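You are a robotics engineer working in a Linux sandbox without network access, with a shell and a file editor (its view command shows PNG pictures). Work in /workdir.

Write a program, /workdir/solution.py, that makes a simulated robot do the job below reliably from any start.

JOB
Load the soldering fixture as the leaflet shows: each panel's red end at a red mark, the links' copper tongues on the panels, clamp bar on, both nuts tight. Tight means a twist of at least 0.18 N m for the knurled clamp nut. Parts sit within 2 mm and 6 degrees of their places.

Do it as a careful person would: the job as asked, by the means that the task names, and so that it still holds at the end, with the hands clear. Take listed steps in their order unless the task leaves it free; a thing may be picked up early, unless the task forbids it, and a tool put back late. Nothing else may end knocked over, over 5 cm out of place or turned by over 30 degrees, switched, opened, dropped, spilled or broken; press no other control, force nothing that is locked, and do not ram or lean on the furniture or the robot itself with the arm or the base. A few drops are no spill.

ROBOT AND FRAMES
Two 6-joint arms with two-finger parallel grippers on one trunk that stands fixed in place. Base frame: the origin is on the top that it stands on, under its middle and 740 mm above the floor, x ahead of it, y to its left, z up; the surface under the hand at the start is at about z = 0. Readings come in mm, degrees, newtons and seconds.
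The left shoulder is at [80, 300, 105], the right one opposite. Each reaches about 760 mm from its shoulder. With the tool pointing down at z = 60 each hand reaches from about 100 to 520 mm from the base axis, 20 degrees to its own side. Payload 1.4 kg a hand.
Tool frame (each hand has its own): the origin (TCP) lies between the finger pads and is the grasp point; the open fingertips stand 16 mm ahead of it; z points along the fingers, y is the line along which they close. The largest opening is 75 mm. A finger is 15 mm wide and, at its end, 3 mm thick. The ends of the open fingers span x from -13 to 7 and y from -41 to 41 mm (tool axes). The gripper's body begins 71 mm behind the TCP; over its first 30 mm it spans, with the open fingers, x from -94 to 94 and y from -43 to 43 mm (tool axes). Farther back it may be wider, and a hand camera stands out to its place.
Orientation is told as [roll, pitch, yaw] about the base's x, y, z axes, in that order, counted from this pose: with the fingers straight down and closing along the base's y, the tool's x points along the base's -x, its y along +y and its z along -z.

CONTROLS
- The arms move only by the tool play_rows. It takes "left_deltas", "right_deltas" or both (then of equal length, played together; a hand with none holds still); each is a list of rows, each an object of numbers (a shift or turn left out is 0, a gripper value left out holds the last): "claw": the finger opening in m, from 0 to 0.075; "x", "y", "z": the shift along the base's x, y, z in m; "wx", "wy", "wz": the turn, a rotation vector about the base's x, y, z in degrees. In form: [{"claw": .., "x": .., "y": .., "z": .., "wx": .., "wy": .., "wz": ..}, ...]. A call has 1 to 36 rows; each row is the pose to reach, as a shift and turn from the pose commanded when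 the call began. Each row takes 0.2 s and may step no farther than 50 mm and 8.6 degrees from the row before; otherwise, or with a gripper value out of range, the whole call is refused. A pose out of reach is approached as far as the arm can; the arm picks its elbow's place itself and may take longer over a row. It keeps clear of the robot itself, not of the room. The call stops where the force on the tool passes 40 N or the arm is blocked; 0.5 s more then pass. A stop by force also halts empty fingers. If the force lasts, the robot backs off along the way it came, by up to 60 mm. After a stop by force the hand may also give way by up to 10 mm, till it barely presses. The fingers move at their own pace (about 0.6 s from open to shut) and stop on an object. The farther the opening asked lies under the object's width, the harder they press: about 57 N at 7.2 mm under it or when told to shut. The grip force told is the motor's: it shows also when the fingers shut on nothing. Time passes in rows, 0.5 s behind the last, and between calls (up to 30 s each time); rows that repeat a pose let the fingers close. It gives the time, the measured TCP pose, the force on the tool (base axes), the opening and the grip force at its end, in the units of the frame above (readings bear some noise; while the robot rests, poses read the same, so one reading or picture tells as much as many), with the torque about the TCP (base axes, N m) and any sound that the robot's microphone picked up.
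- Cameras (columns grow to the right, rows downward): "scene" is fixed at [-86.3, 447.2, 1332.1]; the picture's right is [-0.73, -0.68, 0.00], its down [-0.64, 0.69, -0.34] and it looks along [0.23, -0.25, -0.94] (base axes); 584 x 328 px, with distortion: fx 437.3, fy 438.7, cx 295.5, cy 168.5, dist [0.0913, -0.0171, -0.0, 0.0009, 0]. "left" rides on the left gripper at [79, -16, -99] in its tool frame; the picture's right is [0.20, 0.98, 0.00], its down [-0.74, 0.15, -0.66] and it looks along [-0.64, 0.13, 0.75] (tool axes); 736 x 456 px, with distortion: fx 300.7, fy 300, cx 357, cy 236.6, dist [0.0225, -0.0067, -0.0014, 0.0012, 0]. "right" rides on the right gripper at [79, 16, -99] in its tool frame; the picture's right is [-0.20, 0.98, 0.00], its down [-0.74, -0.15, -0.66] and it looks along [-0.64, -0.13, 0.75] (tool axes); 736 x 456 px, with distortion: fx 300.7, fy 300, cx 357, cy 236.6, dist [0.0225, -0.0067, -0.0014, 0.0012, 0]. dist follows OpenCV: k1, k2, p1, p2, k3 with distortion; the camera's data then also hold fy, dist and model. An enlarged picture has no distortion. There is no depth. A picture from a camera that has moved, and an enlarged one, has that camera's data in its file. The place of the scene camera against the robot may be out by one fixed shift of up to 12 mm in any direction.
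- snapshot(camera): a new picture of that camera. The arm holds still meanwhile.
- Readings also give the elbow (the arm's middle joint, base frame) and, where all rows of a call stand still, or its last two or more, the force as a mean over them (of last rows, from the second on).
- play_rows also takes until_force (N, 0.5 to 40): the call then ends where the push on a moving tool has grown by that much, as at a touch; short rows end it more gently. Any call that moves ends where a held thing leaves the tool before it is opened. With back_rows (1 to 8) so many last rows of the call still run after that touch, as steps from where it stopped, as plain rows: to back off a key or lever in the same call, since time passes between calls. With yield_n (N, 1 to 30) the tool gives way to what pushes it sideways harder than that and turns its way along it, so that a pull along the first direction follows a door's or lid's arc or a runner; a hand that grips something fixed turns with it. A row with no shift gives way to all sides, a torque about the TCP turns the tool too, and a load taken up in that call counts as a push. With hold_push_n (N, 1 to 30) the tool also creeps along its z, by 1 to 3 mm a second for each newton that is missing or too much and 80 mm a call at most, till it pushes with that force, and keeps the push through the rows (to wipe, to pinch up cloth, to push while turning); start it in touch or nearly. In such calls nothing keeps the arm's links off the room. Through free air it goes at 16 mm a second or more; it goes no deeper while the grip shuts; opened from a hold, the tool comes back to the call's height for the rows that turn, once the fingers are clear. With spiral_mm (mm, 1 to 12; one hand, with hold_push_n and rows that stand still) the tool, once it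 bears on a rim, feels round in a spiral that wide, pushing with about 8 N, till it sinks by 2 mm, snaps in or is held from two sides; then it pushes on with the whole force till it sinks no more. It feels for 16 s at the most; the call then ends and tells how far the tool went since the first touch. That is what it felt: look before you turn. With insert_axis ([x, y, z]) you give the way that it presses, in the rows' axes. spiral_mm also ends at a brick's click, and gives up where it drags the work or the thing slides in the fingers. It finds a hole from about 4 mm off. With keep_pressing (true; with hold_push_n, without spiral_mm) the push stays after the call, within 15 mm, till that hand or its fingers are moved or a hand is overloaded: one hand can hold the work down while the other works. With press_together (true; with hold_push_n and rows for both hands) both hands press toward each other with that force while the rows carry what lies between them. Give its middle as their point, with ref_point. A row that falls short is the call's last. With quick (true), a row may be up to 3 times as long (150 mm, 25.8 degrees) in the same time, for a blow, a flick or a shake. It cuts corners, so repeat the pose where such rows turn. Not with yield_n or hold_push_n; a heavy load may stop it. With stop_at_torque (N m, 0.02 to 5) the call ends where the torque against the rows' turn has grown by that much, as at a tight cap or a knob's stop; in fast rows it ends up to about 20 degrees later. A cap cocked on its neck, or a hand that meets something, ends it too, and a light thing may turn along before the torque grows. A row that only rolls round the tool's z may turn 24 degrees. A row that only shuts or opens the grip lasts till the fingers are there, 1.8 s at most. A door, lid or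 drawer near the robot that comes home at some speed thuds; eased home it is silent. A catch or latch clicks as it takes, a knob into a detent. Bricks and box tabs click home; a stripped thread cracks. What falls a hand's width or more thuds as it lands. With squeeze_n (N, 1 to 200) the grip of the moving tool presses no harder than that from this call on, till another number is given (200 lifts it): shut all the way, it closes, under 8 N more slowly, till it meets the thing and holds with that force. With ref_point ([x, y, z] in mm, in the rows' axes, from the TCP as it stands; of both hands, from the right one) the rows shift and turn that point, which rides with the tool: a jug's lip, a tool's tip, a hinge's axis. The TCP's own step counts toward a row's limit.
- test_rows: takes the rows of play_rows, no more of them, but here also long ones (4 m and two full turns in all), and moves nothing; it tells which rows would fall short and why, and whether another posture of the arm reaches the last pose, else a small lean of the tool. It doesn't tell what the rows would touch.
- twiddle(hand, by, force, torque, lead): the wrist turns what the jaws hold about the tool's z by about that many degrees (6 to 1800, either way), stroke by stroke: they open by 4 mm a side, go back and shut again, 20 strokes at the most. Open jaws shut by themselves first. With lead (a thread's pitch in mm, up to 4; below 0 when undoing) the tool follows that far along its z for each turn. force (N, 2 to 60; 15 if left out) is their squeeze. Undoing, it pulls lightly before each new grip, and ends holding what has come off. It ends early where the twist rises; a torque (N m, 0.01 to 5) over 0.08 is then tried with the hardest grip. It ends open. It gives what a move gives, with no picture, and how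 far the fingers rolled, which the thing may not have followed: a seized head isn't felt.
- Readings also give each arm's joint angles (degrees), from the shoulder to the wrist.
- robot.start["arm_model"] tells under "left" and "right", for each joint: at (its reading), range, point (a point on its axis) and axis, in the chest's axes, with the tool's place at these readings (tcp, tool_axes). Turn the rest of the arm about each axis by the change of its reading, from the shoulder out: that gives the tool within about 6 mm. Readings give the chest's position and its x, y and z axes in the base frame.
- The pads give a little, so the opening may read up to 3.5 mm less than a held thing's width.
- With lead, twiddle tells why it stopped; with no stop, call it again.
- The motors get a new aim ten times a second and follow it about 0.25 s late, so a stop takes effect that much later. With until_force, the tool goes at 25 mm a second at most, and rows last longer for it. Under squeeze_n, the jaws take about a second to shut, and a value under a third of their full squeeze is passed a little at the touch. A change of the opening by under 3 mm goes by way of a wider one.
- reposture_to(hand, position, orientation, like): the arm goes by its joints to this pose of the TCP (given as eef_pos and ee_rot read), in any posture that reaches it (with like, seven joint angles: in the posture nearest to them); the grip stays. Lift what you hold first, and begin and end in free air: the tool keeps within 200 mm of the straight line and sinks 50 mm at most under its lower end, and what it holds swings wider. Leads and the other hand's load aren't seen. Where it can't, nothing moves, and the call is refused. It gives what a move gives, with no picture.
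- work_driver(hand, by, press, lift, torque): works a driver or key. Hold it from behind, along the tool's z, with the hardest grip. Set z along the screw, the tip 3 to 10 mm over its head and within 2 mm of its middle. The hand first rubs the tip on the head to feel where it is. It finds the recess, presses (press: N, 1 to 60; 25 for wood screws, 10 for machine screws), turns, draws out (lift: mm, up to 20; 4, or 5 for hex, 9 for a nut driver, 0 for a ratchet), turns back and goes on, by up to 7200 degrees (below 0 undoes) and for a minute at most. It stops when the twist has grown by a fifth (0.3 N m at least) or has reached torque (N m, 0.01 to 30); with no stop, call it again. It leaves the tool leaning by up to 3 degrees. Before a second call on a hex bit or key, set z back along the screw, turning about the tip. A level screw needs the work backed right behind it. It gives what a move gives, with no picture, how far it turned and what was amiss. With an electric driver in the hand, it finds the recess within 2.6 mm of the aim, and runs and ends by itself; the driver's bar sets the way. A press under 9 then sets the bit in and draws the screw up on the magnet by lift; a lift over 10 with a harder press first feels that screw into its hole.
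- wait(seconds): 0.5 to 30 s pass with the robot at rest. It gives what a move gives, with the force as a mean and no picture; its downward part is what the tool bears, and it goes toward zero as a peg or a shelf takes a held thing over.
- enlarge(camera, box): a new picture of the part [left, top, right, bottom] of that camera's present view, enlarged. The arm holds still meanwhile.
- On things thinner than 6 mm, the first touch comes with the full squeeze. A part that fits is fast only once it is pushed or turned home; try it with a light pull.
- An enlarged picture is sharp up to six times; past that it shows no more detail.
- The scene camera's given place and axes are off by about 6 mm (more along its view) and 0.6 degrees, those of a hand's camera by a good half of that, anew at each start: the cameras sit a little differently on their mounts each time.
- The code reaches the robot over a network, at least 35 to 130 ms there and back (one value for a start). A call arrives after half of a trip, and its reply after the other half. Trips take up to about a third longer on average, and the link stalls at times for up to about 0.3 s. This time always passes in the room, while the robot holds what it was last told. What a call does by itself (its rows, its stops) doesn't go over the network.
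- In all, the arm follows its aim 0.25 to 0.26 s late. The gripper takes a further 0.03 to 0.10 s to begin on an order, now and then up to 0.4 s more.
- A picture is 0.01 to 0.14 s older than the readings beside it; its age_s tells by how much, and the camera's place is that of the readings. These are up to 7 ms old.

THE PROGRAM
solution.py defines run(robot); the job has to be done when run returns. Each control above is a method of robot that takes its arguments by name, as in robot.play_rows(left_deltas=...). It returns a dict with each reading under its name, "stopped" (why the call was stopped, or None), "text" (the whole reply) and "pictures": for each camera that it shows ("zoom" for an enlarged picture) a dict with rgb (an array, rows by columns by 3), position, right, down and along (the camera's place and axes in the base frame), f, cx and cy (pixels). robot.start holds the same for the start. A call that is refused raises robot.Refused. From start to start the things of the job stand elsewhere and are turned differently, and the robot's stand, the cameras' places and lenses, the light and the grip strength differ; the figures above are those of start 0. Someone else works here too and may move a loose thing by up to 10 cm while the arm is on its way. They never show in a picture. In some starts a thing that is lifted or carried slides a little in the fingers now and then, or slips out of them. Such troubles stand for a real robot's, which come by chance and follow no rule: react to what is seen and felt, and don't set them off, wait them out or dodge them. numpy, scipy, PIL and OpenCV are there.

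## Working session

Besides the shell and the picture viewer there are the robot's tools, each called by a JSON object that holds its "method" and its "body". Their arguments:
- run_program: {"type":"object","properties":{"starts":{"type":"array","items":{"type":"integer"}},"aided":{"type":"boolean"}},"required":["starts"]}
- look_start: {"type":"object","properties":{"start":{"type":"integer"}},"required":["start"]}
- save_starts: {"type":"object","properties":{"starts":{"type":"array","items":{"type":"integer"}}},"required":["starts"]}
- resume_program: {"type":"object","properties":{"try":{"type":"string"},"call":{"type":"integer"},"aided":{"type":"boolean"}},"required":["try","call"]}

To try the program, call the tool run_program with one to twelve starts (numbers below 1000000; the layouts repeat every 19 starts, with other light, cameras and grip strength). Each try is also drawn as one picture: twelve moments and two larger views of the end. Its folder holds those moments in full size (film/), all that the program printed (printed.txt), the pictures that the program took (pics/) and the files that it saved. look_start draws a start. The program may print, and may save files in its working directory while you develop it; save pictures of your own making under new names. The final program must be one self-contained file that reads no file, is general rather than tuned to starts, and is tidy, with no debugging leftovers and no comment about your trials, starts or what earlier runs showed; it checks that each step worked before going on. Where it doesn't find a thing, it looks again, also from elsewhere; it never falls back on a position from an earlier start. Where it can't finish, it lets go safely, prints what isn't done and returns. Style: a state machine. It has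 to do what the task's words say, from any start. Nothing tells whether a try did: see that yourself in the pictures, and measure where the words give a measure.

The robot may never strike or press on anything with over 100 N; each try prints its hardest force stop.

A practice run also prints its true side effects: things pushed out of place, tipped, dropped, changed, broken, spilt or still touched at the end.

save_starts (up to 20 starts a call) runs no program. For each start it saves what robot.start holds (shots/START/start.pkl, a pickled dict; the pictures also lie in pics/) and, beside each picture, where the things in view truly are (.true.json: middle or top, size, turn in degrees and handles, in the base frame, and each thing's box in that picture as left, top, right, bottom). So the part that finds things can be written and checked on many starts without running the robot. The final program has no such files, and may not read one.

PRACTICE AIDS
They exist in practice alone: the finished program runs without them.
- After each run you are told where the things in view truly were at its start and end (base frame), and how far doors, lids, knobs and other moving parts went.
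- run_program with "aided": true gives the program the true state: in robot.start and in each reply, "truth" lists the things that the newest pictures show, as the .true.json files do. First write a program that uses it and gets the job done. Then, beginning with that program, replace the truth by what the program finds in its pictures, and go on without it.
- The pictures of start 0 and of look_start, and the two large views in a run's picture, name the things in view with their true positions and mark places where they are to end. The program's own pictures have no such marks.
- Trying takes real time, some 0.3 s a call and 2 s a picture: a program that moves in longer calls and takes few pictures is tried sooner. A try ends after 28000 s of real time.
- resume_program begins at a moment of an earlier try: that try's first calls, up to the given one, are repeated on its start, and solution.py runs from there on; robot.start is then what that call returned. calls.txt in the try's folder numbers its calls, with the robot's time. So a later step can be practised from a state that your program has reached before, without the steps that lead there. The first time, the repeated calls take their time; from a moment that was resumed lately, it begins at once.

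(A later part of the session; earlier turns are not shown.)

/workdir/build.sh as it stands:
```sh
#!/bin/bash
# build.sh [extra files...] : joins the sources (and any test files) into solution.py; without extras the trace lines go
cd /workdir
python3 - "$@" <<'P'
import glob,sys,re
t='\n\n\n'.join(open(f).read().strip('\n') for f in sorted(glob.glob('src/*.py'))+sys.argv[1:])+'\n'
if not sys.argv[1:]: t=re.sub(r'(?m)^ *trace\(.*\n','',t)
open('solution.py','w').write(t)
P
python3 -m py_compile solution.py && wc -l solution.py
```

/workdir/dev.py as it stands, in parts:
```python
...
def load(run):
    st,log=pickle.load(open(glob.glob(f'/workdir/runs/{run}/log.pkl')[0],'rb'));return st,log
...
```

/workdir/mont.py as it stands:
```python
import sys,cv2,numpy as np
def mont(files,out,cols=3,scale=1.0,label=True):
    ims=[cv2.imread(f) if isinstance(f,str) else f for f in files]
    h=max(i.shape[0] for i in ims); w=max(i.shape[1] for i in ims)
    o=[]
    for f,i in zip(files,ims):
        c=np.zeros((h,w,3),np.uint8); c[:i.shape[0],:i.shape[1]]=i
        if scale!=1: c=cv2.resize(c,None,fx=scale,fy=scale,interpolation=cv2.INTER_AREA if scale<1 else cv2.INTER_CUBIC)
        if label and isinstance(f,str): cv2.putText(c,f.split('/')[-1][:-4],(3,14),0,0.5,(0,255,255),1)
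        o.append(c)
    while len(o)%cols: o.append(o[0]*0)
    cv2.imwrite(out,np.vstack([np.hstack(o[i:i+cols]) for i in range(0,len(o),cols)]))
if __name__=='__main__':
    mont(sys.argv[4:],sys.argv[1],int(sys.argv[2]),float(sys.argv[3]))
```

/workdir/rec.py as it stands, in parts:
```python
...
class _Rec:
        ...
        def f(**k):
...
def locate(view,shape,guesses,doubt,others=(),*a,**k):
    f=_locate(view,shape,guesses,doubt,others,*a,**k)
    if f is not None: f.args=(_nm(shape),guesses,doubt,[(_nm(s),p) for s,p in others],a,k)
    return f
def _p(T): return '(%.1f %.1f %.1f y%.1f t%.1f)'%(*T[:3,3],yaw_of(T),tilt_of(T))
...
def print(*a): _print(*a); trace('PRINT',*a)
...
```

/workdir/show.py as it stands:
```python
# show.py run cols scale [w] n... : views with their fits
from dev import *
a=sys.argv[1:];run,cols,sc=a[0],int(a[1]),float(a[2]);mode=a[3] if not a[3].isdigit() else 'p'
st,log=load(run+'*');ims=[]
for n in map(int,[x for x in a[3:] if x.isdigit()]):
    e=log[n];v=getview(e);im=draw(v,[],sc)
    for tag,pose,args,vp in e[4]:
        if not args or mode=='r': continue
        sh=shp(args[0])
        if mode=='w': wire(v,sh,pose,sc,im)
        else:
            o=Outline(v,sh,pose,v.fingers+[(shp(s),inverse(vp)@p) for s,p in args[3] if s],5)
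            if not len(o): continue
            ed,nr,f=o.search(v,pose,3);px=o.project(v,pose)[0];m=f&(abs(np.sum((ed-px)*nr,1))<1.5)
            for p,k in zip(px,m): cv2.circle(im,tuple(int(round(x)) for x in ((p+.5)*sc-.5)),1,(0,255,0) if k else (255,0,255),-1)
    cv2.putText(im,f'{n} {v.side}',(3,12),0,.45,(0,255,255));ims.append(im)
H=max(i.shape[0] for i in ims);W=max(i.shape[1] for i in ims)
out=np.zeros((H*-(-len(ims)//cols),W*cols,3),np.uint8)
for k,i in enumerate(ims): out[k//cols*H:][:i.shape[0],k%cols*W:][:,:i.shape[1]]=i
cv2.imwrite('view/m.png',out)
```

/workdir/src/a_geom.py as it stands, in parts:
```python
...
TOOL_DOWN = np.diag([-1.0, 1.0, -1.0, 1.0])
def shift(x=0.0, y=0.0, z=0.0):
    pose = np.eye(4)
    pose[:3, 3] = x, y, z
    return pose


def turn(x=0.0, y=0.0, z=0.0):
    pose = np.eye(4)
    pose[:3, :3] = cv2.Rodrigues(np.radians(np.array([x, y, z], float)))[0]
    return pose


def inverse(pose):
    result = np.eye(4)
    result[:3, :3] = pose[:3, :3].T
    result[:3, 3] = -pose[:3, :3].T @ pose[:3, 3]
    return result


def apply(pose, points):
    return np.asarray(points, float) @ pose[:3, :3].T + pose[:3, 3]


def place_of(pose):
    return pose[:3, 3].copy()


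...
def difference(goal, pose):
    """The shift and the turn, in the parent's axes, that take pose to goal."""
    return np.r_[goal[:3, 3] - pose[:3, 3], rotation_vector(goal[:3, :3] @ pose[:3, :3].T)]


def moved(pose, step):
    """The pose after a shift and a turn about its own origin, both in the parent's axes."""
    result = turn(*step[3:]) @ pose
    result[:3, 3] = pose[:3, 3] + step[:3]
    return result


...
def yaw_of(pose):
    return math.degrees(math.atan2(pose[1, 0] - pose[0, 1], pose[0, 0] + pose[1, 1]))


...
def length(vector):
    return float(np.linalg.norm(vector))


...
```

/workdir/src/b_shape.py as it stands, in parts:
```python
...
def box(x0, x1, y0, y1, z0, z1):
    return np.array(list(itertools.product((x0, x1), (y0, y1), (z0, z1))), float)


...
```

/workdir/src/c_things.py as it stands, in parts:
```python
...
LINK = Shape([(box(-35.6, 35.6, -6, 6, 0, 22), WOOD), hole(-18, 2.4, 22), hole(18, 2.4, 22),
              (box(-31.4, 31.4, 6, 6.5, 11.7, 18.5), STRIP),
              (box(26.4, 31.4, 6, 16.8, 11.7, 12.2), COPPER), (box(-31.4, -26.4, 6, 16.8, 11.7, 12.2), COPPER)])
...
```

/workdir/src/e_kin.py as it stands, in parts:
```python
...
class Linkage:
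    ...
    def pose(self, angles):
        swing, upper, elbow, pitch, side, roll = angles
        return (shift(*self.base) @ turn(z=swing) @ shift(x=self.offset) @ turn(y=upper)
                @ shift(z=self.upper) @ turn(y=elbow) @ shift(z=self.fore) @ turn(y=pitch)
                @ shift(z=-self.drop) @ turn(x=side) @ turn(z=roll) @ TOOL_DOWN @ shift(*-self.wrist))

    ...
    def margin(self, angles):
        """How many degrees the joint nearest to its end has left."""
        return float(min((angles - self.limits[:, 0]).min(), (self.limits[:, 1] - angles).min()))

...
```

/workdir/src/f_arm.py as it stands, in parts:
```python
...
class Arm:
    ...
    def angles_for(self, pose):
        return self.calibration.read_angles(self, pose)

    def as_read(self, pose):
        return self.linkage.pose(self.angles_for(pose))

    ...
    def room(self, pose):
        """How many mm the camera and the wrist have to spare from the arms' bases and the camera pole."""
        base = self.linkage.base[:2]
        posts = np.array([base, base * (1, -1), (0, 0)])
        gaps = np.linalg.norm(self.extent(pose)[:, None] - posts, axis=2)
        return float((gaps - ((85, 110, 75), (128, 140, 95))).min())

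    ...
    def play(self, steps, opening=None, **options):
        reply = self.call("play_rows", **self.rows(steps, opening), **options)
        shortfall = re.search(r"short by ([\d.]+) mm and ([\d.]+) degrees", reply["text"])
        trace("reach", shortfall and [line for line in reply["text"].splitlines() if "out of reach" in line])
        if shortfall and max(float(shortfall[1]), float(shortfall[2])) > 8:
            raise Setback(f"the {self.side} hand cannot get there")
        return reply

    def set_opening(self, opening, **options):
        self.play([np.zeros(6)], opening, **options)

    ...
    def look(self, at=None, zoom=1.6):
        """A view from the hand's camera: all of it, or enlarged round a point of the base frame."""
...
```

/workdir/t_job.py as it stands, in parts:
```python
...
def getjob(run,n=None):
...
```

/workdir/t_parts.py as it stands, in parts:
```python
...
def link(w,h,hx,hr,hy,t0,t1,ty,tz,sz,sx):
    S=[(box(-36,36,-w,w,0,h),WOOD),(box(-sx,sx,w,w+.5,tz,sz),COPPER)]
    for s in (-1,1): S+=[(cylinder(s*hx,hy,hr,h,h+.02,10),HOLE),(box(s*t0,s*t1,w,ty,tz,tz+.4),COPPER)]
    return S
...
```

```bash
cd /workdir && cat > cfg.py <<'P'
CFG=dict(resume=[('023_start9',30),('023_start5',64),('023_start16',71)])
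def _tr(job,tag):
    arm=job.arm; v=arm.look()
    T=[t for t in arm.readings.get('truth',[]) if 'tray' in t['name'] or ('link' in t['name'] and length(np.subtract(t['centre'][:2],(arm.pose@job.held)[:2,3]))<25)]
    print(tag,_p(arm.pose@job.held),arm.force,arm.readings[arm.side+'_wrist_torque'],arm.opening,*['| %d %d %d y%d t%d z%d-%d'%(*t['centre'],t['yaw'],t['tilt'],*t['foot_top_z']) for t in T])
def test(job,state):
    arm=job.arm; link=arm.pose@job.held; cmd=[arm.read_pose]
    def go(tag,T,**k): 
        g=link@T@inverse(job.held)
        if arm.margin(g)<1: print(tag,'unreachable',arm.angles_for(g)); return
        e=arm.as_read(g); d=difference(e,cmd[0]); n=max(2,math.ceil(length(d[3:])/4))
        r=arm.play([d*(i+1)/n for i in range(n)]); cmd[0]=e; _tr(job,tag+(' STOP' if r['stopped'] else ''))
    arm.set_opening(0,squeeze_n=200)
    go('press',shift(z=-10))
    for a in (20,32,44,20,0,-20,-32,-44,-20,0):
        e=-6*np.sign(a); go('roll %d'%a,shift(0,e,-12)@turn(x=a)@shift(y=-e))
    go('up',shift(z=15))
P
./build.sh cfg.py rec.py
```

```text
1831 solution.py
```

{"method": "resume_program", "body": {"try": "023_start9", "call": 30, "aided": true}}

```text
start 9: the program ran to its end; ended at 79 s after 25 calls; force stops 0; side effects: sf link3 is still touched; picture: runs/027_start9/film.png
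truly, at the start (base frame, mm): red-tipped solar panel middle [273.0, 257.0, 17.0], turned -91.0 degrees; red-tipped solar panel middle [272.0, 165.0, 17.0], turned 89.0 degrees; red-tipped solar panel middle [337.0, 257.0, 17.0], turned 89.0 degrees; red-tipped solar panel middle [336.0, 165.0, 17.0], turned -91.0 degrees; red-tipped solar panel middle [401.0, 210.0, 17.0], turned -91.0 degrees; tab link middle [177.0, -347.0, 15.0], turned -94.0 degrees; tab link middle [169.0, -452.0, 15.0], turned -94.0 degrees; tab link middle [283.0, -337.0, 15.0], turned -9.0 degrees; tab link middle [204.0, -501.0, 16.0], turned 86.0 degrees; clamp bar middle [368.0, -188.0, 6.0], turned 90.0 degrees; knurled clamp nut middle [377.0, -415.0, 8.0], turned 28.0 degrees; knurled clamp nut middle [303.0, -510.0, 12.0], turned -5.0 degrees; panel rest middle [337.0, 211.0, 8.0], turned -91.0 degrees; leaflet middle [540.0, -123.0, 133.0], turned -93.0 degrees; black parts tray middle [230.0, -404.0, 5.0], turned -94.0 degrees
truly, at the end (base frame, mm): red-tipped solar panel middle [273.0, 257.0, 17.0], turned -91.0 degrees; red-tipped solar panel middle [272.0, 165.0, 17.0], turned 89.0 degrees; red-tipped solar panel middle [337.0, 257.0, 17.0], turned 89.0 degrees; red-tipped solar panel middle [336.0, 165.0, 17.0], turned -91.0 degrees; red-tipped solar panel middle [401.0, 210.0, 17.0], turned -91.0 degrees; tab link middle [167.0, -452.0, 19.0], turned -95.0 degrees; tab link middle [282.0, -337.0, 24.0], turned -9.0 degrees; tab link middle [203.0, -500.0, 23.0], turned 85.0 degrees; clamp bar middle [368.0, -188.0, 6.0], turned 90.0 degrees; knurled clamp nut middle [377.0, -415.0, 8.0], turned 28.0 degrees; knurled clamp nut middle [301.0, -510.0, 24.0], turned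 -5.0 degrees; black parts tray middle [229.0, -404.0, 12.0], turned -95.0 degrees; panel rest middle [337.0, 211.0, 8.0], turned -91.0 degrees
press (198.1 -500.7 3.2 y-93.9 t1.8) [ 0.5 -0.6  7.2] [-0.03, 0.04, 0.0] 11.2 | 204 -501 16 y86 t0 z5-27 | 230 -404 5 y-94 t0 z0-10
roll 20 (200.4 -501.8 4.9 y-94.2 t21.6) [ 2.  -2.5  6.5] [0.61, 0.65, 0.13] 12.9 | 202 -500 18 y85 t10 z5-30 | 230 -404 6 y-95 t1 z0-12
roll 32 (201.0 -502.3 8.0 y-94.3 t34.4) [ 1.6 -2.5  9.9] [0.15, 1.0, 0.21] 13.8 | 200 -500 21 y86 t20 z6-35 | 230 -404 9 y-95 t2 z0-18
roll 44 (201.6 -502.6 11.3 y-94.6 t47.0) [ 2.6 -0.3  7.9] [0.13, 0.69, 0.22] 15.0 | 198 -500 22 y85 t27 z6-37 | 229 -404 10 y-95 t3 z0-19
roll 20 (198.3 -501.2 4.6 y-94.4 t23.1) [-5.5  1.6  8.6] [-0.19, -0.04, 0.03] 11.1 | 199 -500 19 y85 t24 z4-34 | 230 -404 5 y-95 t0 z0-10
roll 0 (195.1 -500.6 2.4 y-94.2 t2.6) [-5.4  1.6  8. ] [0.14, -0.36, 0.02] 13.3 | 201 -501 18 y85 t14 z4-32 | 230 -404 5 y-95 t0 z0-10
roll -20 (192.0 -499.2 4.5 y-94.2 t18.1) [-5.5  0.5  6.3] [-0.05, -0.46, -0.18] 14.6 | 204 -501 17 y86 t2 z5-29 | 230 -404 5 y-94 t0 z0-10
roll -32 (191.3 -498.8 7.1 y-93.9 t31.1) [-4.5  1.7  7. ] [-0.06, -0.35, -0.12] 15.1 | 205 -501 16 y86 t8 z3-29 | 230 -404 5 y-94 t0 z0-10
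roll -44 (190.7 -499.1 10.2 y-93.8 t43.2) [-2.7 -0.4  6.5] [0.08, -0.3, -0.19] 15.5 | 206 -501 15 y86 t15 z1-29 | 230 -404 5 y-94 t0 z0-10
roll -20 (196.8 -501.7 7.5 y-93.8 t19.2) [ 3.5 -1.   9.1] [-0.17, 0.18, -0.09] 11.1 | 207 -501 15 y86 t18 z1-29 | 230 -404 5 y-94 t0 z0-10
roll 0 (200.7 -502.6 5.4 y-93.9 t1.5) [ 2.3 -1.6  9.9] [-0.06, 0.32, -0.02] 12.8 | 206 -501 15 y86 t11 z2-29 | 230 -404 5 y-94 t0 z0-10
up (196.9 -500.1 14.1 y-94.2 t1.1) [ 0.9  0.2 -3.3] [-0.04, 0.08, -0.04] 11.7 | 203 -500 23 y85 t6 z10-35 | 229 -404 12 y-95 t3 z0-23
real s 50 cpu 1 calls 55
```

```bash
cd /workdir && python3 - <<'P'
s=open('cfg.py').read()
s=s[:s.index("    arm.set_opening(0,squeeze_n=200)")]+'''    job.held=job.held@shift(z=12)
    for a in (30,-30,30):
        arm.set_opening(20); go('down',shift(z=-9)); arm.set_opening(0,squeeze_n=200)
        e=-8*np.sign(a)
        for b in (a/2,a,0,-a/4): go('roll %d'%b,shift(0,e,-11)@turn(x=b)@shift(y=-e))
    go('up',shift(z=15))
'''
open('cfg.py','w').write(s)
P
./build.sh cfg.py rec.py
```

```text
1832 solution.py
```

{"method": "resume_program", "body": {"try": "023_start9", "call": 30, "aided": true}}

```text
start 9: the program ran to its end; ended at 91 s after 38 calls; force stops 0; side effects: sf link3 is still touched; picture: runs/028_start9/film.png
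truly, at the start (base frame, mm): red-tipped solar panel middle [273.0, 257.0, 17.0], turned -91.0 degrees; red-tipped solar panel middle [272.0, 165.0, 17.0], turned 89.0 degrees; red-tipped solar panel middle [337.0, 257.0, 17.0], turned 89.0 degrees; red-tipped solar panel middle [336.0, 165.0, 17.0], turned -91.0 degrees; red-tipped solar panel middle [401.0, 210.0, 17.0], turned -91.0 degrees; tab link middle [177.0, -347.0, 15.0], turned -94.0 degrees; tab link middle [169.0, -452.0, 15.0], turned -94.0 degrees; tab link middle [283.0, -337.0, 15.0], turned -9.0 degrees; tab link middle [204.0, -501.0, 16.0], turned 86.0 degrees; clamp bar middle [368.0, -188.0, 6.0], turned 90.0 degrees; knurled clamp nut middle [377.0, -415.0, 8.0], turned 28.0 degrees; knurled clamp nut middle [303.0, -510.0, 12.0], turned -5.0 degrees; panel rest middle [337.0, 211.0, 8.0], turned -91.0 degrees; leaflet middle [540.0, -123.0, 133.0], turned -93.0 degrees; black parts tray middle [230.0, -404.0, 5.0], turned -94.0 degrees
truly, at the end (base frame, mm): red-tipped solar panel middle [273.0, 257.0, 17.0], turned -91.0 degrees; red-tipped solar panel middle [272.0, 165.0, 17.0], turned 89.0 degrees; red-tipped solar panel middle [337.0, 257.0, 17.0], turned 89.0 degrees; red-tipped solar panel middle [336.0, 165.0, 17.0], turned -91.0 degrees; red-tipped solar panel middle [401.0, 210.0, 17.0], turned -91.0 degrees; tab link middle [167.0, -455.0, 21.0], turned -93.0 degrees; tab link middle [281.0, -341.0, 18.0], turned -8.0 degrees; tab link middle [203.0, -505.0, 28.0], turned 86.0 degrees; clamp bar middle [368.0, -188.0, 6.0], turned 90.0 degrees; knurled clamp nut middle [377.0, -415.0, 8.0], turned 28.0 degrees; knurled clamp nut middle [305.0, -512.0, 21.0], turned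 -4.0 degrees; black parts tray middle [230.0, -408.0, 10.0], turned -94.0 degrees; panel rest middle [337.0, 211.0, 8.0], turned -91.0 degrees
down (196.9 -500.2 4.3 y-94.0 t1.9) [0.3 0.9 6.8] [0.06, 0.12, -0.01] 20.2 | 204 -501 16 y86 t0 z5-27 | 230 -404 5 y-94 t0 z0-10
roll 15 (195.0 -500.5 11.4 y-93.9 t15.3) [ 1.5 -2.7 14.2] [0.63, 1.3, 0.18] 11.6 | 199 -500 23 y86 t13 z9-37 | 228 -404 13 y-95 t5 z0-26
roll 30 (194.8 -500.3 14.2 y-94.7 t30.7) [-1.6 -1.1 16.9] [0.36, 1.55, 0.19] 12.6 | 196 -500 25 y86 t26 z8-42 | 228 -404 14 y-95 t5 z0-27
roll 0 (202.8 -504.2 5.6 y-93.5 t4.6) [-5.2  1.   7.9] [-0.13, -0.62, 0.05] 12.2 | 208 -505 18 y87 t9 z5-30 | 234 -408 5 y-93 t0 z0-10
roll -7 (202.7 -504.2 5.5 y-93.5 t2.8) [-3.4  2.5  8.1] [-0.16, -0.52, 0.11] 11.9 | 210 -505 17 y87 t1 z6-28 | 234 -408 5 y-93 t0 z0-10
down (202.5 -504.4 5.3 y-93.5 t5.7) [ 2.  -0.8  9.7] [0.12, 0.17, -0.01] 20.2 | 210 -505 17 y87 t1 z5-28 | 234 -407 5 y-93 t0 z0-10
roll -15 (201.6 -503.2 4.6 y-93.5 t7.5) [-5.1  1.8  7.8] [0.03, -0.45, 0.0] 11.6 | 210 -505 17 y87 t5 z4-29 | 233 -408 5 y-93 t0 z0-10
roll -30 (201.7 -502.3 10.8 y-93.2 t21.9) [-4.4 -2.6  8. ] [0.29, -1.18, -0.09] 11.9 | 212 -505 20 y86 t18 z4-36 | 234 -408 8 y-93 t2 z0-17
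roll 0 (202.3 -504.9 6.5 y-92.5 t5.2) [ 5.3 -1.1 12.4] [-0.1, 1.23, 0.06] 12.6 | 209 -505 18 y87 t1 z6-29 | 233 -408 6 y-93 t0 z0-11
roll 7 (201.9 -505.1 7.5 y-92.6 t12.9) [ 1.8 -3.9 12.7] [0.84, 1.08, 0.26] 11.9 | 207 -505 20 y87 t9 z7-33 | 233 -408 7 y-93 t1 z0-15
down (204.0 -505.0 5.2 y-93.4 t7.0) [-1.7  1.1  6.9] [0.05, 0.01, 0.04] 20.2 | 205 -505 18 y86 t11 z5-31 | 232 -408 5 y-94 t0 z0-10
roll 15 (200.0 -505.2 10.6 y-93.2 t20.2) [ 1.6 -3.8 12.9] [0.99, 1.07, 0.33] 11.6 | 203 -505 23 y87 t18 z8-38 | 232 -408 10 y-94 t3 z0-21
roll 30 (198.9 -505.2 17.6 y-94.9 t35.3) [-1.8 -1.4 17.7] [0.81, 1.51, 0.54] 11.6 | 199 -505 30 y87 t33 z12-47 | 231 -408 18 y-94 t8 z0-36
roll 0 (208.4 -507.6 6.0 y-93.1 t9.6) [-4.7  1.7  8.3] [-0.22, -0.55, 0.02] 12.1 | 213 -508 19 y88 t14 z5-34 | 238 -410 5 y-92 t0 z0-10
roll -7 (208.3 -507.5 5.3 y-92.7 t2.4) [-4.1  2.8 10.2] [-0.24, -0.56, 0.08] 11.7 | 215 -508 19 y88 t5 z6-32 | 238 -410 5 y-92 t0 z0-10
up (198.0 -506.2 16.9 y-93.9 t4.5) [ 3.8 -4.5 -2.1] [-0.04, 0.16, -0.11] 11.2 | 203 -505 28 y86 t5 z14-41 | 230 -408 10 y-94 t2 z0-20
real s 66 cpu 1 calls 68
```

```bash
cd /workdir && python3 - <<'P'
s=open('cfg.py').read()
s=s[:s.index("    job.held=job.held@shift(z=12)")]+'''    rim=apply(inverse(link),job.plan.part.rim); rim=rim[abs(rim[:,1])<14]; x=np.median(rim[:,0]); x-=2.5*np.sign(x); print('rim x',x,len(rim))
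    job.held=inverse(shift(x,0,-6)@inverse(job.held))
    def see():
        v=arm.look(place_of(link)); f=locate(v,LINK,[link@turn(x=r) for r in (-10,0,10)],(5,5,4,10,4,3),span=10); print('   SEEN',_p(f.world),'wedge z %.1f'%apply(f.world,(x,0,0))[2],difference(inverse(link)@f.world,np.eye(4)),f.share); return f.world
    see()
    for a in (30,-30,30,-30,30,-30):
        arm.set_opening(22); go('down',shift(z=-14)); w=see(); link=moved(link,difference(w,link)*(1,1,0,0,0,1)); arm.set_opening(0,squeeze_n=200)
        e=-8*np.sign(a)
        go('roll %d'%a,shift(0,e,-26)@turn(x=a)@shift(y=-e))
        go('back',shift(0,0,-10)@turn(x=-a/4))
    go('up',shift(z=15))
'''
open('cfg.py','w').write(s)
P
./build.sh cfg.py rec.py
```

```text
1837 solution.py
```

{"method": "resume_program", "body": {"try": "023_start9", "call": 30, "aided": true}}

```text
start 9: the program ran to its end; ended at 111 s after 57 calls; force stops 0; side effects: sf link3 is still touched; picture: runs/029_start9/film.png
truly, at the start (base frame, mm): red-tipped solar panel middle [273.0, 257.0, 17.0], turned -91.0 degrees; red-tipped solar panel middle [272.0, 165.0, 17.0], turned 89.0 degrees; red-tipped solar panel middle [337.0, 257.0, 17.0], turned 89.0 degrees; red-tipped solar panel middle [336.0, 165.0, 17.0], turned -91.0 degrees; red-tipped solar panel middle [401.0, 210.0, 17.0], turned -91.0 degrees; tab link middle [177.0, -347.0, 15.0], turned -94.0 degrees; tab link middle [169.0, -452.0, 15.0], turned -94.0 degrees; tab link middle [283.0, -337.0, 15.0], turned -9.0 degrees; tab link middle [204.0, -501.0, 16.0], turned 86.0 degrees; clamp bar middle [368.0, -188.0, 6.0], turned 90.0 degrees; knurled clamp nut middle [377.0, -415.0, 8.0], turned 28.0 degrees; knurled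 clamp nut middle [303.0, -510.0, 12.0], turned -5.0 degrees; panel rest middle [337.0, 211.0, 8.0], turned -91.0 degrees; leaflet middle [540.0, -123.0, 133.0], turned -93.0 degrees; black parts tray middle [230.0, -404.0, 5.0], turned -94.0 degrees
truly, at the end (base frame, mm): red-tipped solar panel middle [273.0, 257.0, 17.0], turned -91.0 degrees; red-tipped solar panel middle [272.0, 165.0, 17.0], turned 89.0 degrees; red-tipped solar panel middle [337.0, 257.0, 17.0], turned 89.0 degrees; red-tipped solar panel middle [336.0, 165.0, 17.0], turned -91.0 degrees; red-tipped solar panel middle [401.0, 210.0, 17.0], turned -91.0 degrees; tab link middle [186.0, -379.0, 15.0], turned -93.0 degrees; tab link middle [182.0, -485.0, 15.0], turned -93.0 degrees; tab link middle [291.0, -368.0, 15.0], turned -8.0 degrees; tab link middle [219.0, -545.0, 39.0], turned 84.0 degrees; clamp bar middle [368.0, -188.0, 6.0], turned 90.0 degrees; knurled clamp nut middle [377.0, -415.0, 8.0], turned 28.0 degrees; knurled clamp nut middle [318.0, -540.0, 12.0], turned 3.0 degrees; black parts tray middle [241.0, -435.0, 5.0], turned -92.0 degrees; panel rest middle [337.0, 211.0, 8.0], turned -91.0 degrees
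 -0.46 -1.79] 1.0
roll -30 (201.9 -504.5 13.5 y-96.2 t27.3) [-8.3  2.9 14.5] [-0.32, -1.89, -0.36] 12.2 | 214 -516 28 y83 t22 z11-44 | 239 -419 14 y-96 t6 z0-29
back (203.6 -507.0 7.3 y-95.7 t8.1) [2.8 3.  7.6] [0.07, 0.79, 0.0] 11.9 | 207 -516 25 y84 t5 z12-38 | 238 -420 13 y-97 t5 z0-26
down (205.4 -507.5 -0.3 y-96.2 t2.7) [-1.7  3.   6.6] [-0.07, 0.0, 0.0] 21.9 | 209 -516 18 y83 t2 z6-29 | 239 -420 5 y-97 t0 z0-10
   SEEN (202.9 -516.7 4.6 y-96.1 t2.5) wedge z 4.6 [ 2.21 -2.46  0.87  0.87 -0.86 -0.09] 0.8583333333333333
roll 30 (205.5 -512.3 15.8 y-98.6 t32.5) [-1.9  1.  24.8] [0.41, 2.01, 0.12] 12.6 | 202 -521 33 y80 t26 z16-50 | 243 -427 22 y-100 t10 z0-43
back (212.7 -518.4 5.3 y-97.2 t2.1) [-3.3  1.7  4.3] [-0.1, -0.72, -0.06] 11.7 | 219 -528 23 y83 t2 z11-35 | 250 -433 14 y-97 t4 z0-29
down (208.2 -518.5 -0.9 y-96.1 t2.6) [ 1.7 -1.6  5.8] [0.02, 0.16, -0.06] 22.3 | 219 -528 18 y83 t5 z4-32 | 249 -433 5 y-97 t0 z0-10
   SEEN (211.8 -530.4 5.6 y-96.2 t4.0) wedge z 6.5 [12.61 10.38  1.63  0.48 -4.29  0.03] 0.9801980198019802
roll -30 (208.5 -517.4 10.6 y-96.9 t27.5) [-7.2  0.6 10.2] [0.17, -1.41, -0.5] 12.6 | 221 -530 24 y84 t22 z9-39 | 247 -434 11 y-97 t4 z0-22
back (214.0 -526.0 3.3 y-96.3 t9.7) [ 0.9 -2.6  5.6] [0.03, 0.1, -0.04] 11.2 | 217 -535 22 y83 t9 z9-36 | 241 -434 5 y-92 t0 z0-10
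down (214.7 -524.7 0.7 y-96.2 t3.6) [-3.3  4.7  5.9] [-0.02, -0.16, 0.07] 22.3 | 219 -534 20 y85 t8 z4-35 | 241 -434 5 y-92 t0 z0-10
   SEEN (212.0 -536.5 6.7 y-94.6 t6.8) wedge z 8.4 [ 6.07  0.91  2.92 -0.54 -7.55  1.69] 0.8813559322033898
roll 30 (220.3 -524.5 6.1 y-96.0 t35.1) [ 0.   1.7 11.5] [0.02, 0.13, -0.04] 11.2 | 215 -533 25 y79 t34 z8-43 | 241 -434 5 y-92 t0 z0-10
back (214.6 -524.5 1.5 y-94.6 t5.8) [-2.5  4.7  2.5] [0.03, -0.12, 0.06] 11.2 | 223 -534 20 y85 t9 z4-36 | 241 -434 5 y-92 t0 z0-10
down (210.9 -523.8 0.4 y-94.4 t3.6) [ 1.5 -1.   6.1] [-0.03, 0.03, 0.01] 22.3 | 222 -533 20 y84 t7 z4-35 | 241 -434 5 y-92 t0 z0-10
   SEEN (215.1 -536.5 7.3 y-95.0 t6.3) wedge z 8.9 [-0.38  3.2   3.32 -0.22 -7.02 -0.14] 0.9901960784313726
roll -30 (209.8 -522.0 4.4 y-93.9 t29.8) [-1.6  2.1  6.4] [-0.01, -0.12, -0.03] 11.2 | 225 -533 19 y90 t32 z0-38 | 241 -434 5 y-92 t0 z0-10
back (213.6 -523.0 1.2 y-95.0 t9.2) [ 2.1 -0.3  4.2] [0.06, 0.12, -0.04] 11.2 | 217 -532 21 y83 t10 z4-37 | 241 -434 5 y-92 t0 z0-10
up (214.2 -534.4 19.1 y-95.2 t2.1) [-1.8  2.2 -2.3] [-0.06, -0.02, 0.07] 11.2 | 219 -545 39 y84 t10 z22-56 | 241 -435 5 y-92 t0 z0-10
real s 105 cpu 2 calls 87
```

```bash
cd /workdir && head -9 runs/029_start9/printed.txt; python3 - <<'P'
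from dev import *
st,log=load('029*')
print([(i,e[0]) for i,e in enumerate(log) if e[3]['pictures']][:24])
print(log[6][3]['text'][:1500])
P
python3 show.py 029 3 0.7 r 3 7 9 12 16 18 21 25 27 30 34 36
```

```text
rim x 14.654271158687209 30
   SEEN (197.3 -501.0 4.2 y-93.9 t0.8) wedge z 4.1 [ 0.43 -0.28  0.3  -0.95 -0.42  0.14] 0.987012987012987
down (197.9 -492.9 -0.3 y-93.9 t2.5) [0.  5.3 6.7] [-0.12, 0.13, -0.06] 22.3 | 204 -501 16 y86 t0 z5-27 | 230 -404 5 y-94 t0 z0-10
   SEEN (196.6 -502.2 3.2 y-94.2 t0.7) wedge z 3.1 [ 1.73 -0.91 -0.62 -1.08 -0.52 -0.16] 0.983739837398374
roll 30 (199.1 -497.4 15.6 y-97.5 t31.8) [-2.2  2.1 28.3] [0.03, 2.31, -0.19] 12.2 | 196 -507 33 y81 t26 z16-50 | 236 -414 24 y-100 t12 z0-48
back (205.8 -502.7 6.0 y-96.0 t2.3) [-3.7  1.   4.5] [0.28, -0.79, -0.24] 11.7 | 212 -513 21 y84 t2 z9-34 | 242 -417 9 y-97 t2 z0-18
down (201.7 -504.0 -1.0 y-94.3 t2.5) [ 3.6 -3.7  6.2] [0.03, 0.22, -0.1] 21.9 | 212 -513 17 y83 t2 z6-29 | 242 -418 5 y-97 t0 z0-10
   SEEN (205.6 -514.8 4.8 y-96.0 t2.4) wedge z 4.7 [11.83  9.87  0.86  0.76 -0.46 -1.79] 1.0
roll -30 (201.9 -504.5 13.5 y-96.2 t27.3) [-8.3  2.9 14.5] [-0.32, -1.89, -0.36] 12.2 | 214 -516 28 y83 t22 z11-44 | 239 -419 14 y-96 t6 z0-29
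[(0, 'enlarge'), (3, 'snapshot'), (4, 'enlarge'), (7, 'snapshot'), (9, 'snapshot'), (12, 'snapshot'), (13, 'enlarge'), (16, 'snapshot'), (18, 'snapshot'), (21, 'snapshot'), (22, 'enlarge'), (25, 'snapshot'), (27, 'snapshot'), (30, 'snapshot'), (31, 'enlarge'), (34, 'snapshot'), (36, 'snapshot'), (39, 'snapshot'), (40, 'enlarge'), (43, 'snapshot'), (45, 'snapshot'), (48, 'snapshot'), (49, 'enlarge'), (52, 'snapshot')]
time_s: 65.7
left_eef_pos: [252.8, 485.0, 132.9]
left_ee_rot: [-1.3, 0.2, -45.7]
left_force: [0.2, -0.6, -0.2]
left_wrist_torque: [-0.02, 0.0, 0.03]
left_grip_width: 75.0
left_finger_force: 0.1
left_joint angles: [-34.5, 0.9, 0.0, 101.9, 78.4, 89.9, -80.2]
left_elbow: [80.1, 314.0, 369.0]
right_eef_pos: [176.6, -519.4, 35.1]
right_ee_rot: [32.1, 0.1, -96.0]
right_force: [-2.2, 2.1, 28.3]
right_wrist_torque: [0.03, 2.31, -0.19]
right_grip_width: 12.2
right_finger_force: 49.8
right_joint angles: [-84.6, 0.9, 0.0, 131.1, 41.0, 58.6, 13.4]
right_elbow: [61.8, -324.1, 368.9]
right joints allow a turn about the tool's z of: [110.0, -140.0]
chest position: [0.1, -0.2, 105.0]
chest axes: [[1.0, 0.0, 0.0001], [0.0, 1.0, -0.0005], [-0.0001, 0.0005, 1.0]]
```

View /workdir/view/m.png

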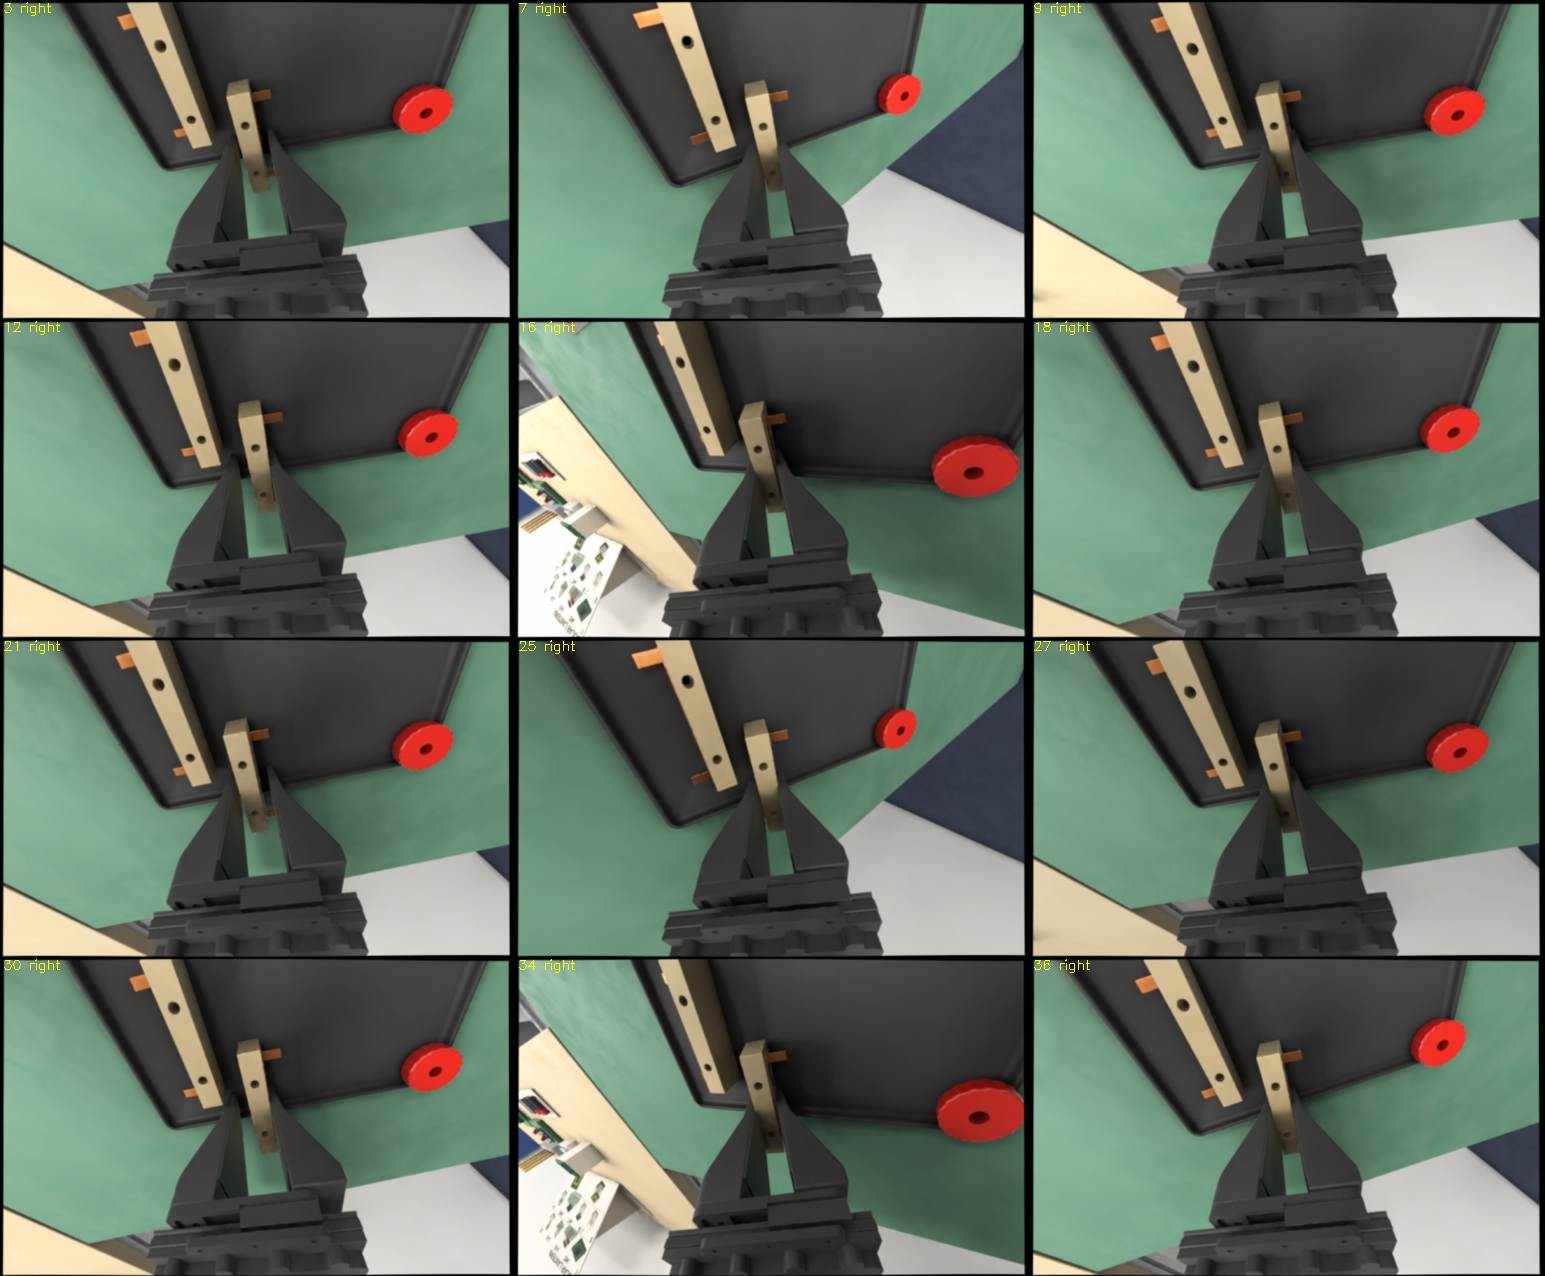

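```bash
cd /workdir && cat t_links.py | head -30; python3 - <<'P'
from dev import *
for s in range(19):
    T={}
    for f in glob.glob(f'shots/{s}/pics/*.true.json')+glob.glob(f'shots/{s}/*.true.json'):
        d=json.load(open(f)); d=d if isinstance(d,list) else d.get('things',d)
        for t in d: T[(t['name'],tuple(t['centre']))]=t
    tr=[t for t in T.values() if 'tray' in t['name']]
    if not tr: print(s,'no tray'); continue
    tr=tr[0]; P=shift(*tr['centre'][:2])@turn(z=tr['yaw']); out=[]
    for t in T.values():
        if 'link' in t['name']:
            L=inverse(P)@shift(*t['centre'][:2])@turn(z=t['yaw']); c=apply(L,box(-36,36,-6,6,0,0)); over=(abs(c[:,:2])-(115,95)).max()
            if over>-8: out.append('over%.0f t%d z%s relyaw%.0f'%(over,t['tilt'],t['foot_top_z'],yaw_of(L)))
    print(s,tr['centre'][:2],out)
P
```

```text
from dev import *
res=[]
for run in sys.argv[1:]:
    st,log=load(run)
    for i,e in enumerate(log):
        if not e[3]['pictures'] or not e[1]: continue
        tags=[t for t in e[4] if t[2] and isinstance(t[2][0],str) and t[2][0]=='LINK']
        if not tags: continue
        v=getview(e);v.pose=tags[0][3]
        if 'seen' in tags[0][0]: fits=[('seen',f) for f in LINKS.find(v)]
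        else:
            fits=[]
            for tag,pose,args,vp in tags:
                g=[args[1][0],args[1][0]@turn(z=180)]
                if tag=='pregrasp': g=[shift(*place_of(x))@turn(z=yaw_of(x)) for x in g]
                ff=[locate(v,LINK,[x],args[2],[(shp(s),p) for s,p in args[3]],*args[4],**args[5]) for x in g]
                ff[0].other=ff[1].merit; fits.append((tag.split()[0],ff[0]))
        for tag,f in fits:
            tr=[t for t in (v.truth or []) if 'link' in t['name']]
            t=min(tr,key=lambda t:length(np.array(t['centre'])[:2]-f.world[:2,3]),default=None)
            flip=t and abs(wrapped(yaw_of(f.world)-t['yaw']-180))>90
            res.append((run,i,tag,round(f.share,2),f.count,round(tilt_of(f.world),1),flip,round(f.merit-getattr(f,'other',0))))
for tag in sorted({r[2] for r in res}):
    R=[r for r in res if r[2]==tag]
    print(tag,len(R),'share',np.percentile([r[3] for r in R],[0,10,50]),'tilt',np.percentile([r[5] for r in R],[50,90,100]),'flips',sum(bool(r[6]) for r in R),'lead',min(r[7] for r in R))
print([r for r in res if r[6] or r[5]>4])
0 [314.0, -268.0] ['over143 t0 z[0.0, 22.0] relyaw3', 'over109 t0 z[0.0, 22.0] relyaw-155']
1 [316.0, -542.0] ['over129 t0 z[0.0, 22.0] relyaw74', 'over69 t0 z[0.0, 22.0] relyaw123', 'over51 t3 z[0.0, 23.0] relyaw-79']
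2 [213.0, -554.0] ['over-6 t0 z[4.0, 26.0] relyaw-5']
3 [297.0, -515.0] ['over72 t0 z[0.0, 22.0] relyaw117', 'over58 t0 z[0.0, 22.0] relyaw2']
4 [277.0, -341.0] ['over60 t0 z[0.0, 22.0] relyaw133']
5 [260.0, -420.0] ['over19 t0 z[5.0, 27.0] relyaw90', 'over27 t0 z[0.0, 22.0] relyaw-163']
6 [222.0, -149.0] ['over50 t0 z[0.0, 22.0] relyaw92']
7 [291.0, -401.0] ['over80 t0 z[0.0, 22.0] relyaw54', 'over-0 t0 z[4.0, 26.0] relyaw-135']
8 [214.0, -489.0] ['over70 t0 z[0.0, 22.0] relyaw-111']
9 [230.0, -404.0] ['over20 t0 z[5.0, 27.0] relyaw-180']
10 [267.0, -560.0] ['over74 t0 z[0.0, 22.0] relyaw-93']
11 [199.0, -513.0] []
12 [253.0, -448.0] []
13 [234.0, -351.0] []
14 [189.0, -542.0] ['over95 t0 z[0.0, 22.0] relyaw-89']
15 [329.0, -334.0] ['over93 t0 z[0.0, 22.0] relyaw57']
16 [207.0, -532.0] ['over14 t0 z[5.0, 27.0] relyaw0']
17 [240.0, -538.0] ['over69 t0 z[0.0, 22.0] relyaw82', 'over-7 t0 z[4.0, 26.0] relyaw-128']
18 [291.0, -309.0] []
```

```bash
cd /workdir && cat t_job.py && python3 - <<'P'
from t_job import *
for run,n in [('023_start9',30),('023_start5',64),('023_start16',71)]:
    job=getjob(run,n); arm=job.arm; part=job.plan.part
    link=shift(*part.pose[:2,3],4)@turn(z=yaw_of(part.pose))
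    rim=apply(inverse(link),part.rim); under=rim[(abs(rim[:,1])<5)&(abs(rim[:,0])<28)]
    print(run,len(under),np.median(under[:,0]),arm.linkage.limits.T)
    for yaw in (0,180):
        for lean in (-14,0,14,28,40):
            g=turn(z=yaw)@turn(y=lean)@shift(x=-1.5,z=16)@TOOL_DOWN
            print('  ',yaw,lean,[(a,round(arm.margin(link@turn(x=a)@g)),round(arm.room(link@turn(x=a)@g))) for a in (-25,-15,0,15,25)])
P
```

```text
from dev import *
import io
class FakeRobot:
    Refused=RuntimeError
def getjob(run,n=None):
    d=glob.glob(f'runs/{run}')[0]
    ck=pickle.load(open(d+'/ck.pkl','rb'));st=pickle.load(open(d+'/start.pkl','rb'))
    if n is None: n=min(ck)
    R=FakeRobot();R.start=st
    class U(pickle.Unpickler):
        def persistent_load(s,i): return R if i=='REC' else KINDS[int(i[1:])] if i[0]=='K' else None if i=='V' else globals()[i[1:]]
    job=U(io.BytesIO(ck[n][1])).load();job.bench.update_assembly()
    for arm in job.arms: arm.lens=View(st['pictures'][arm.side])
    return job
023_start9 11 16.21258170742493 [[-148.01  -87.98   12.   -254.21  -88.   -117.99]
 [ 172.99  118.02  161.2   -78.21   88.    118.01]]
   0 -14 [(-25, 31, 137), (-15, 39, 124), (0, 41, 103), (15, 33, 82), (25, 28, 68)]
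   0 0 [(-25, 22, 156), (-15, 29, 140), (0, 39, 116), (15, 45, 91), (25, 41, 76)]
   0 14 [(-25, 13, 177), (-15, 20, 160), (0, 28, 134), (15, 34, 109), (25, 37, 94)]
   0 28 [(-25, 4, 199), (-15, 10, 182), (0, 16, 156), (15, 21, 133), (25, 23, 119)]
   0 40 [(-25, -4, 218), (-15, 1, 202), (0, 6, 178), (15, 10, 157), (25, 11, 145)]
   180 -14 [(-25, -9, 173), (-15, -16, 151), (0, -27, 118), (15, -40, 92), (25, -50, 79)]
   180 0 [(-25, -4, 144), (-15, -10, 120), (0, -19, 84), (15, -30, 54), (25, -37, 38)]
   180 14 [(-25, 1, 118), (-15, -3, 93), (0, -10, 57), (15, -18, 23), (25, -23, 5)]
   180 28 [(-25, 7, 93), (-15, 3, 72), (0, -2, 38), (15, -6, 5), (25, -9, -14)]
   180 40 [(-25, 12, 75), (-15, 9, 57), (0, 6, 29), (15, 3, 1), (25, -3, -16)]
023_start5 15 6.989065262878611 [[-148.    -88.     12.   -254.24  -88.   -118.  ]
 [ 173.    118.    161.24  -78.24   88.    118.  ]]
   0 -14 [(-25, -3, 40), (-15, -11, 15), (0, -28, -18), (15, -56, -37), (25, -46, -36)]
   0 0 [(-25, 10, 19), (-15, 5, -9), (0, -7, -51), (15, -38, -81), (25, -46, -81)]
   0 14 [(-25, 20, 5), (-15, 20, -22), (0, 15, -65), (15, 11, -108), (25, -13, -120)]
   0 28 [(-25, 21, -1), (-15, 17, -23), (0, 12, -56), (15, 8, -84), (25, -6, -92)]
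   0 40 [(-25, 20, -1), (-15, 16, -17), (0, 12, -40), (15, 8, -57), (25, -1, -64)]
   180 -14 [(-25, 24, 4), (-15, 27, -12), (0, 21, -35), (15, 17, -55), (25, 15, -64)]
   180 0 [(-25, 23, 12), (-15, 27, -8), (0, 27, -38), (15, 23, -67), (25, 22, -78)]
   180 14 [(-25, 20, 24), (-15, 24, 4), (0, 28, -26), (15, 29, -46), (25, 29, -47)]
   180 28 [(-25, 16, 43), (-15, 19, 24), (0, 23, -1), (15, 24, -14), (25, 24, -14)]
   180 40 [(-25, 12, 61), (-15, 15, 44), (0, 18, 25), (15, 19, 15), (25, 19, 15)]
023_start16 10 21.272530484768424 [[-148.    -88.01   12.   -254.24  -88.   -118.  ]
 [ 173.    117.99  161.25  -78.24   88.    118.  ]]
   0 -14 [(-25, -60, 13), (-15, -45, 19), (0, -27, 40), (15, -13, 71), (25, -5, 94)]
   0 0 [(-25, -49, -32), (-15, -33, -23), (0, -16, 5), (15, -4, 41), (25, 3, 67)]
   0 14 [(-25, -30, -71), (-15, -15, -56), (0, -1, -21), (15, 8, 18), (25, 12, 44)]
   0 28 [(-25, 2, -92), (-15, 5, -70), (0, 11, -34), (15, 19, 3), (25, 23, 25)]
   0 40 [(-25, -2, -80), (-15, 1, -63), (0, 8, -34), (15, 15, -5), (25, 20, 13)]
   180 -14 [(-25, 20, -9), (-15, 23, 6), (0, 29, 29), (15, 35, 51), (25, 29, 65)]
   180 0 [(-25, 30, -3), (-15, 32, 12), (0, 36, 38), (15, 29, 65), (25, 24, 82)]
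   180 14 [(-25, 33, 17), (-15, 32, 30), (0, 28, 55), (15, 22, 82), (25, 17, 100)]
   180 28 [(-25, 22, 45), (-15, 22, 55), (0, 19, 77), (15, 14, 103), (25, 10, 121)]
   180 40 [(-25, 14, 72), (-15, 13, 81), (0, 11, 100), (15, 8, 123), (25, 4, 139)]
```

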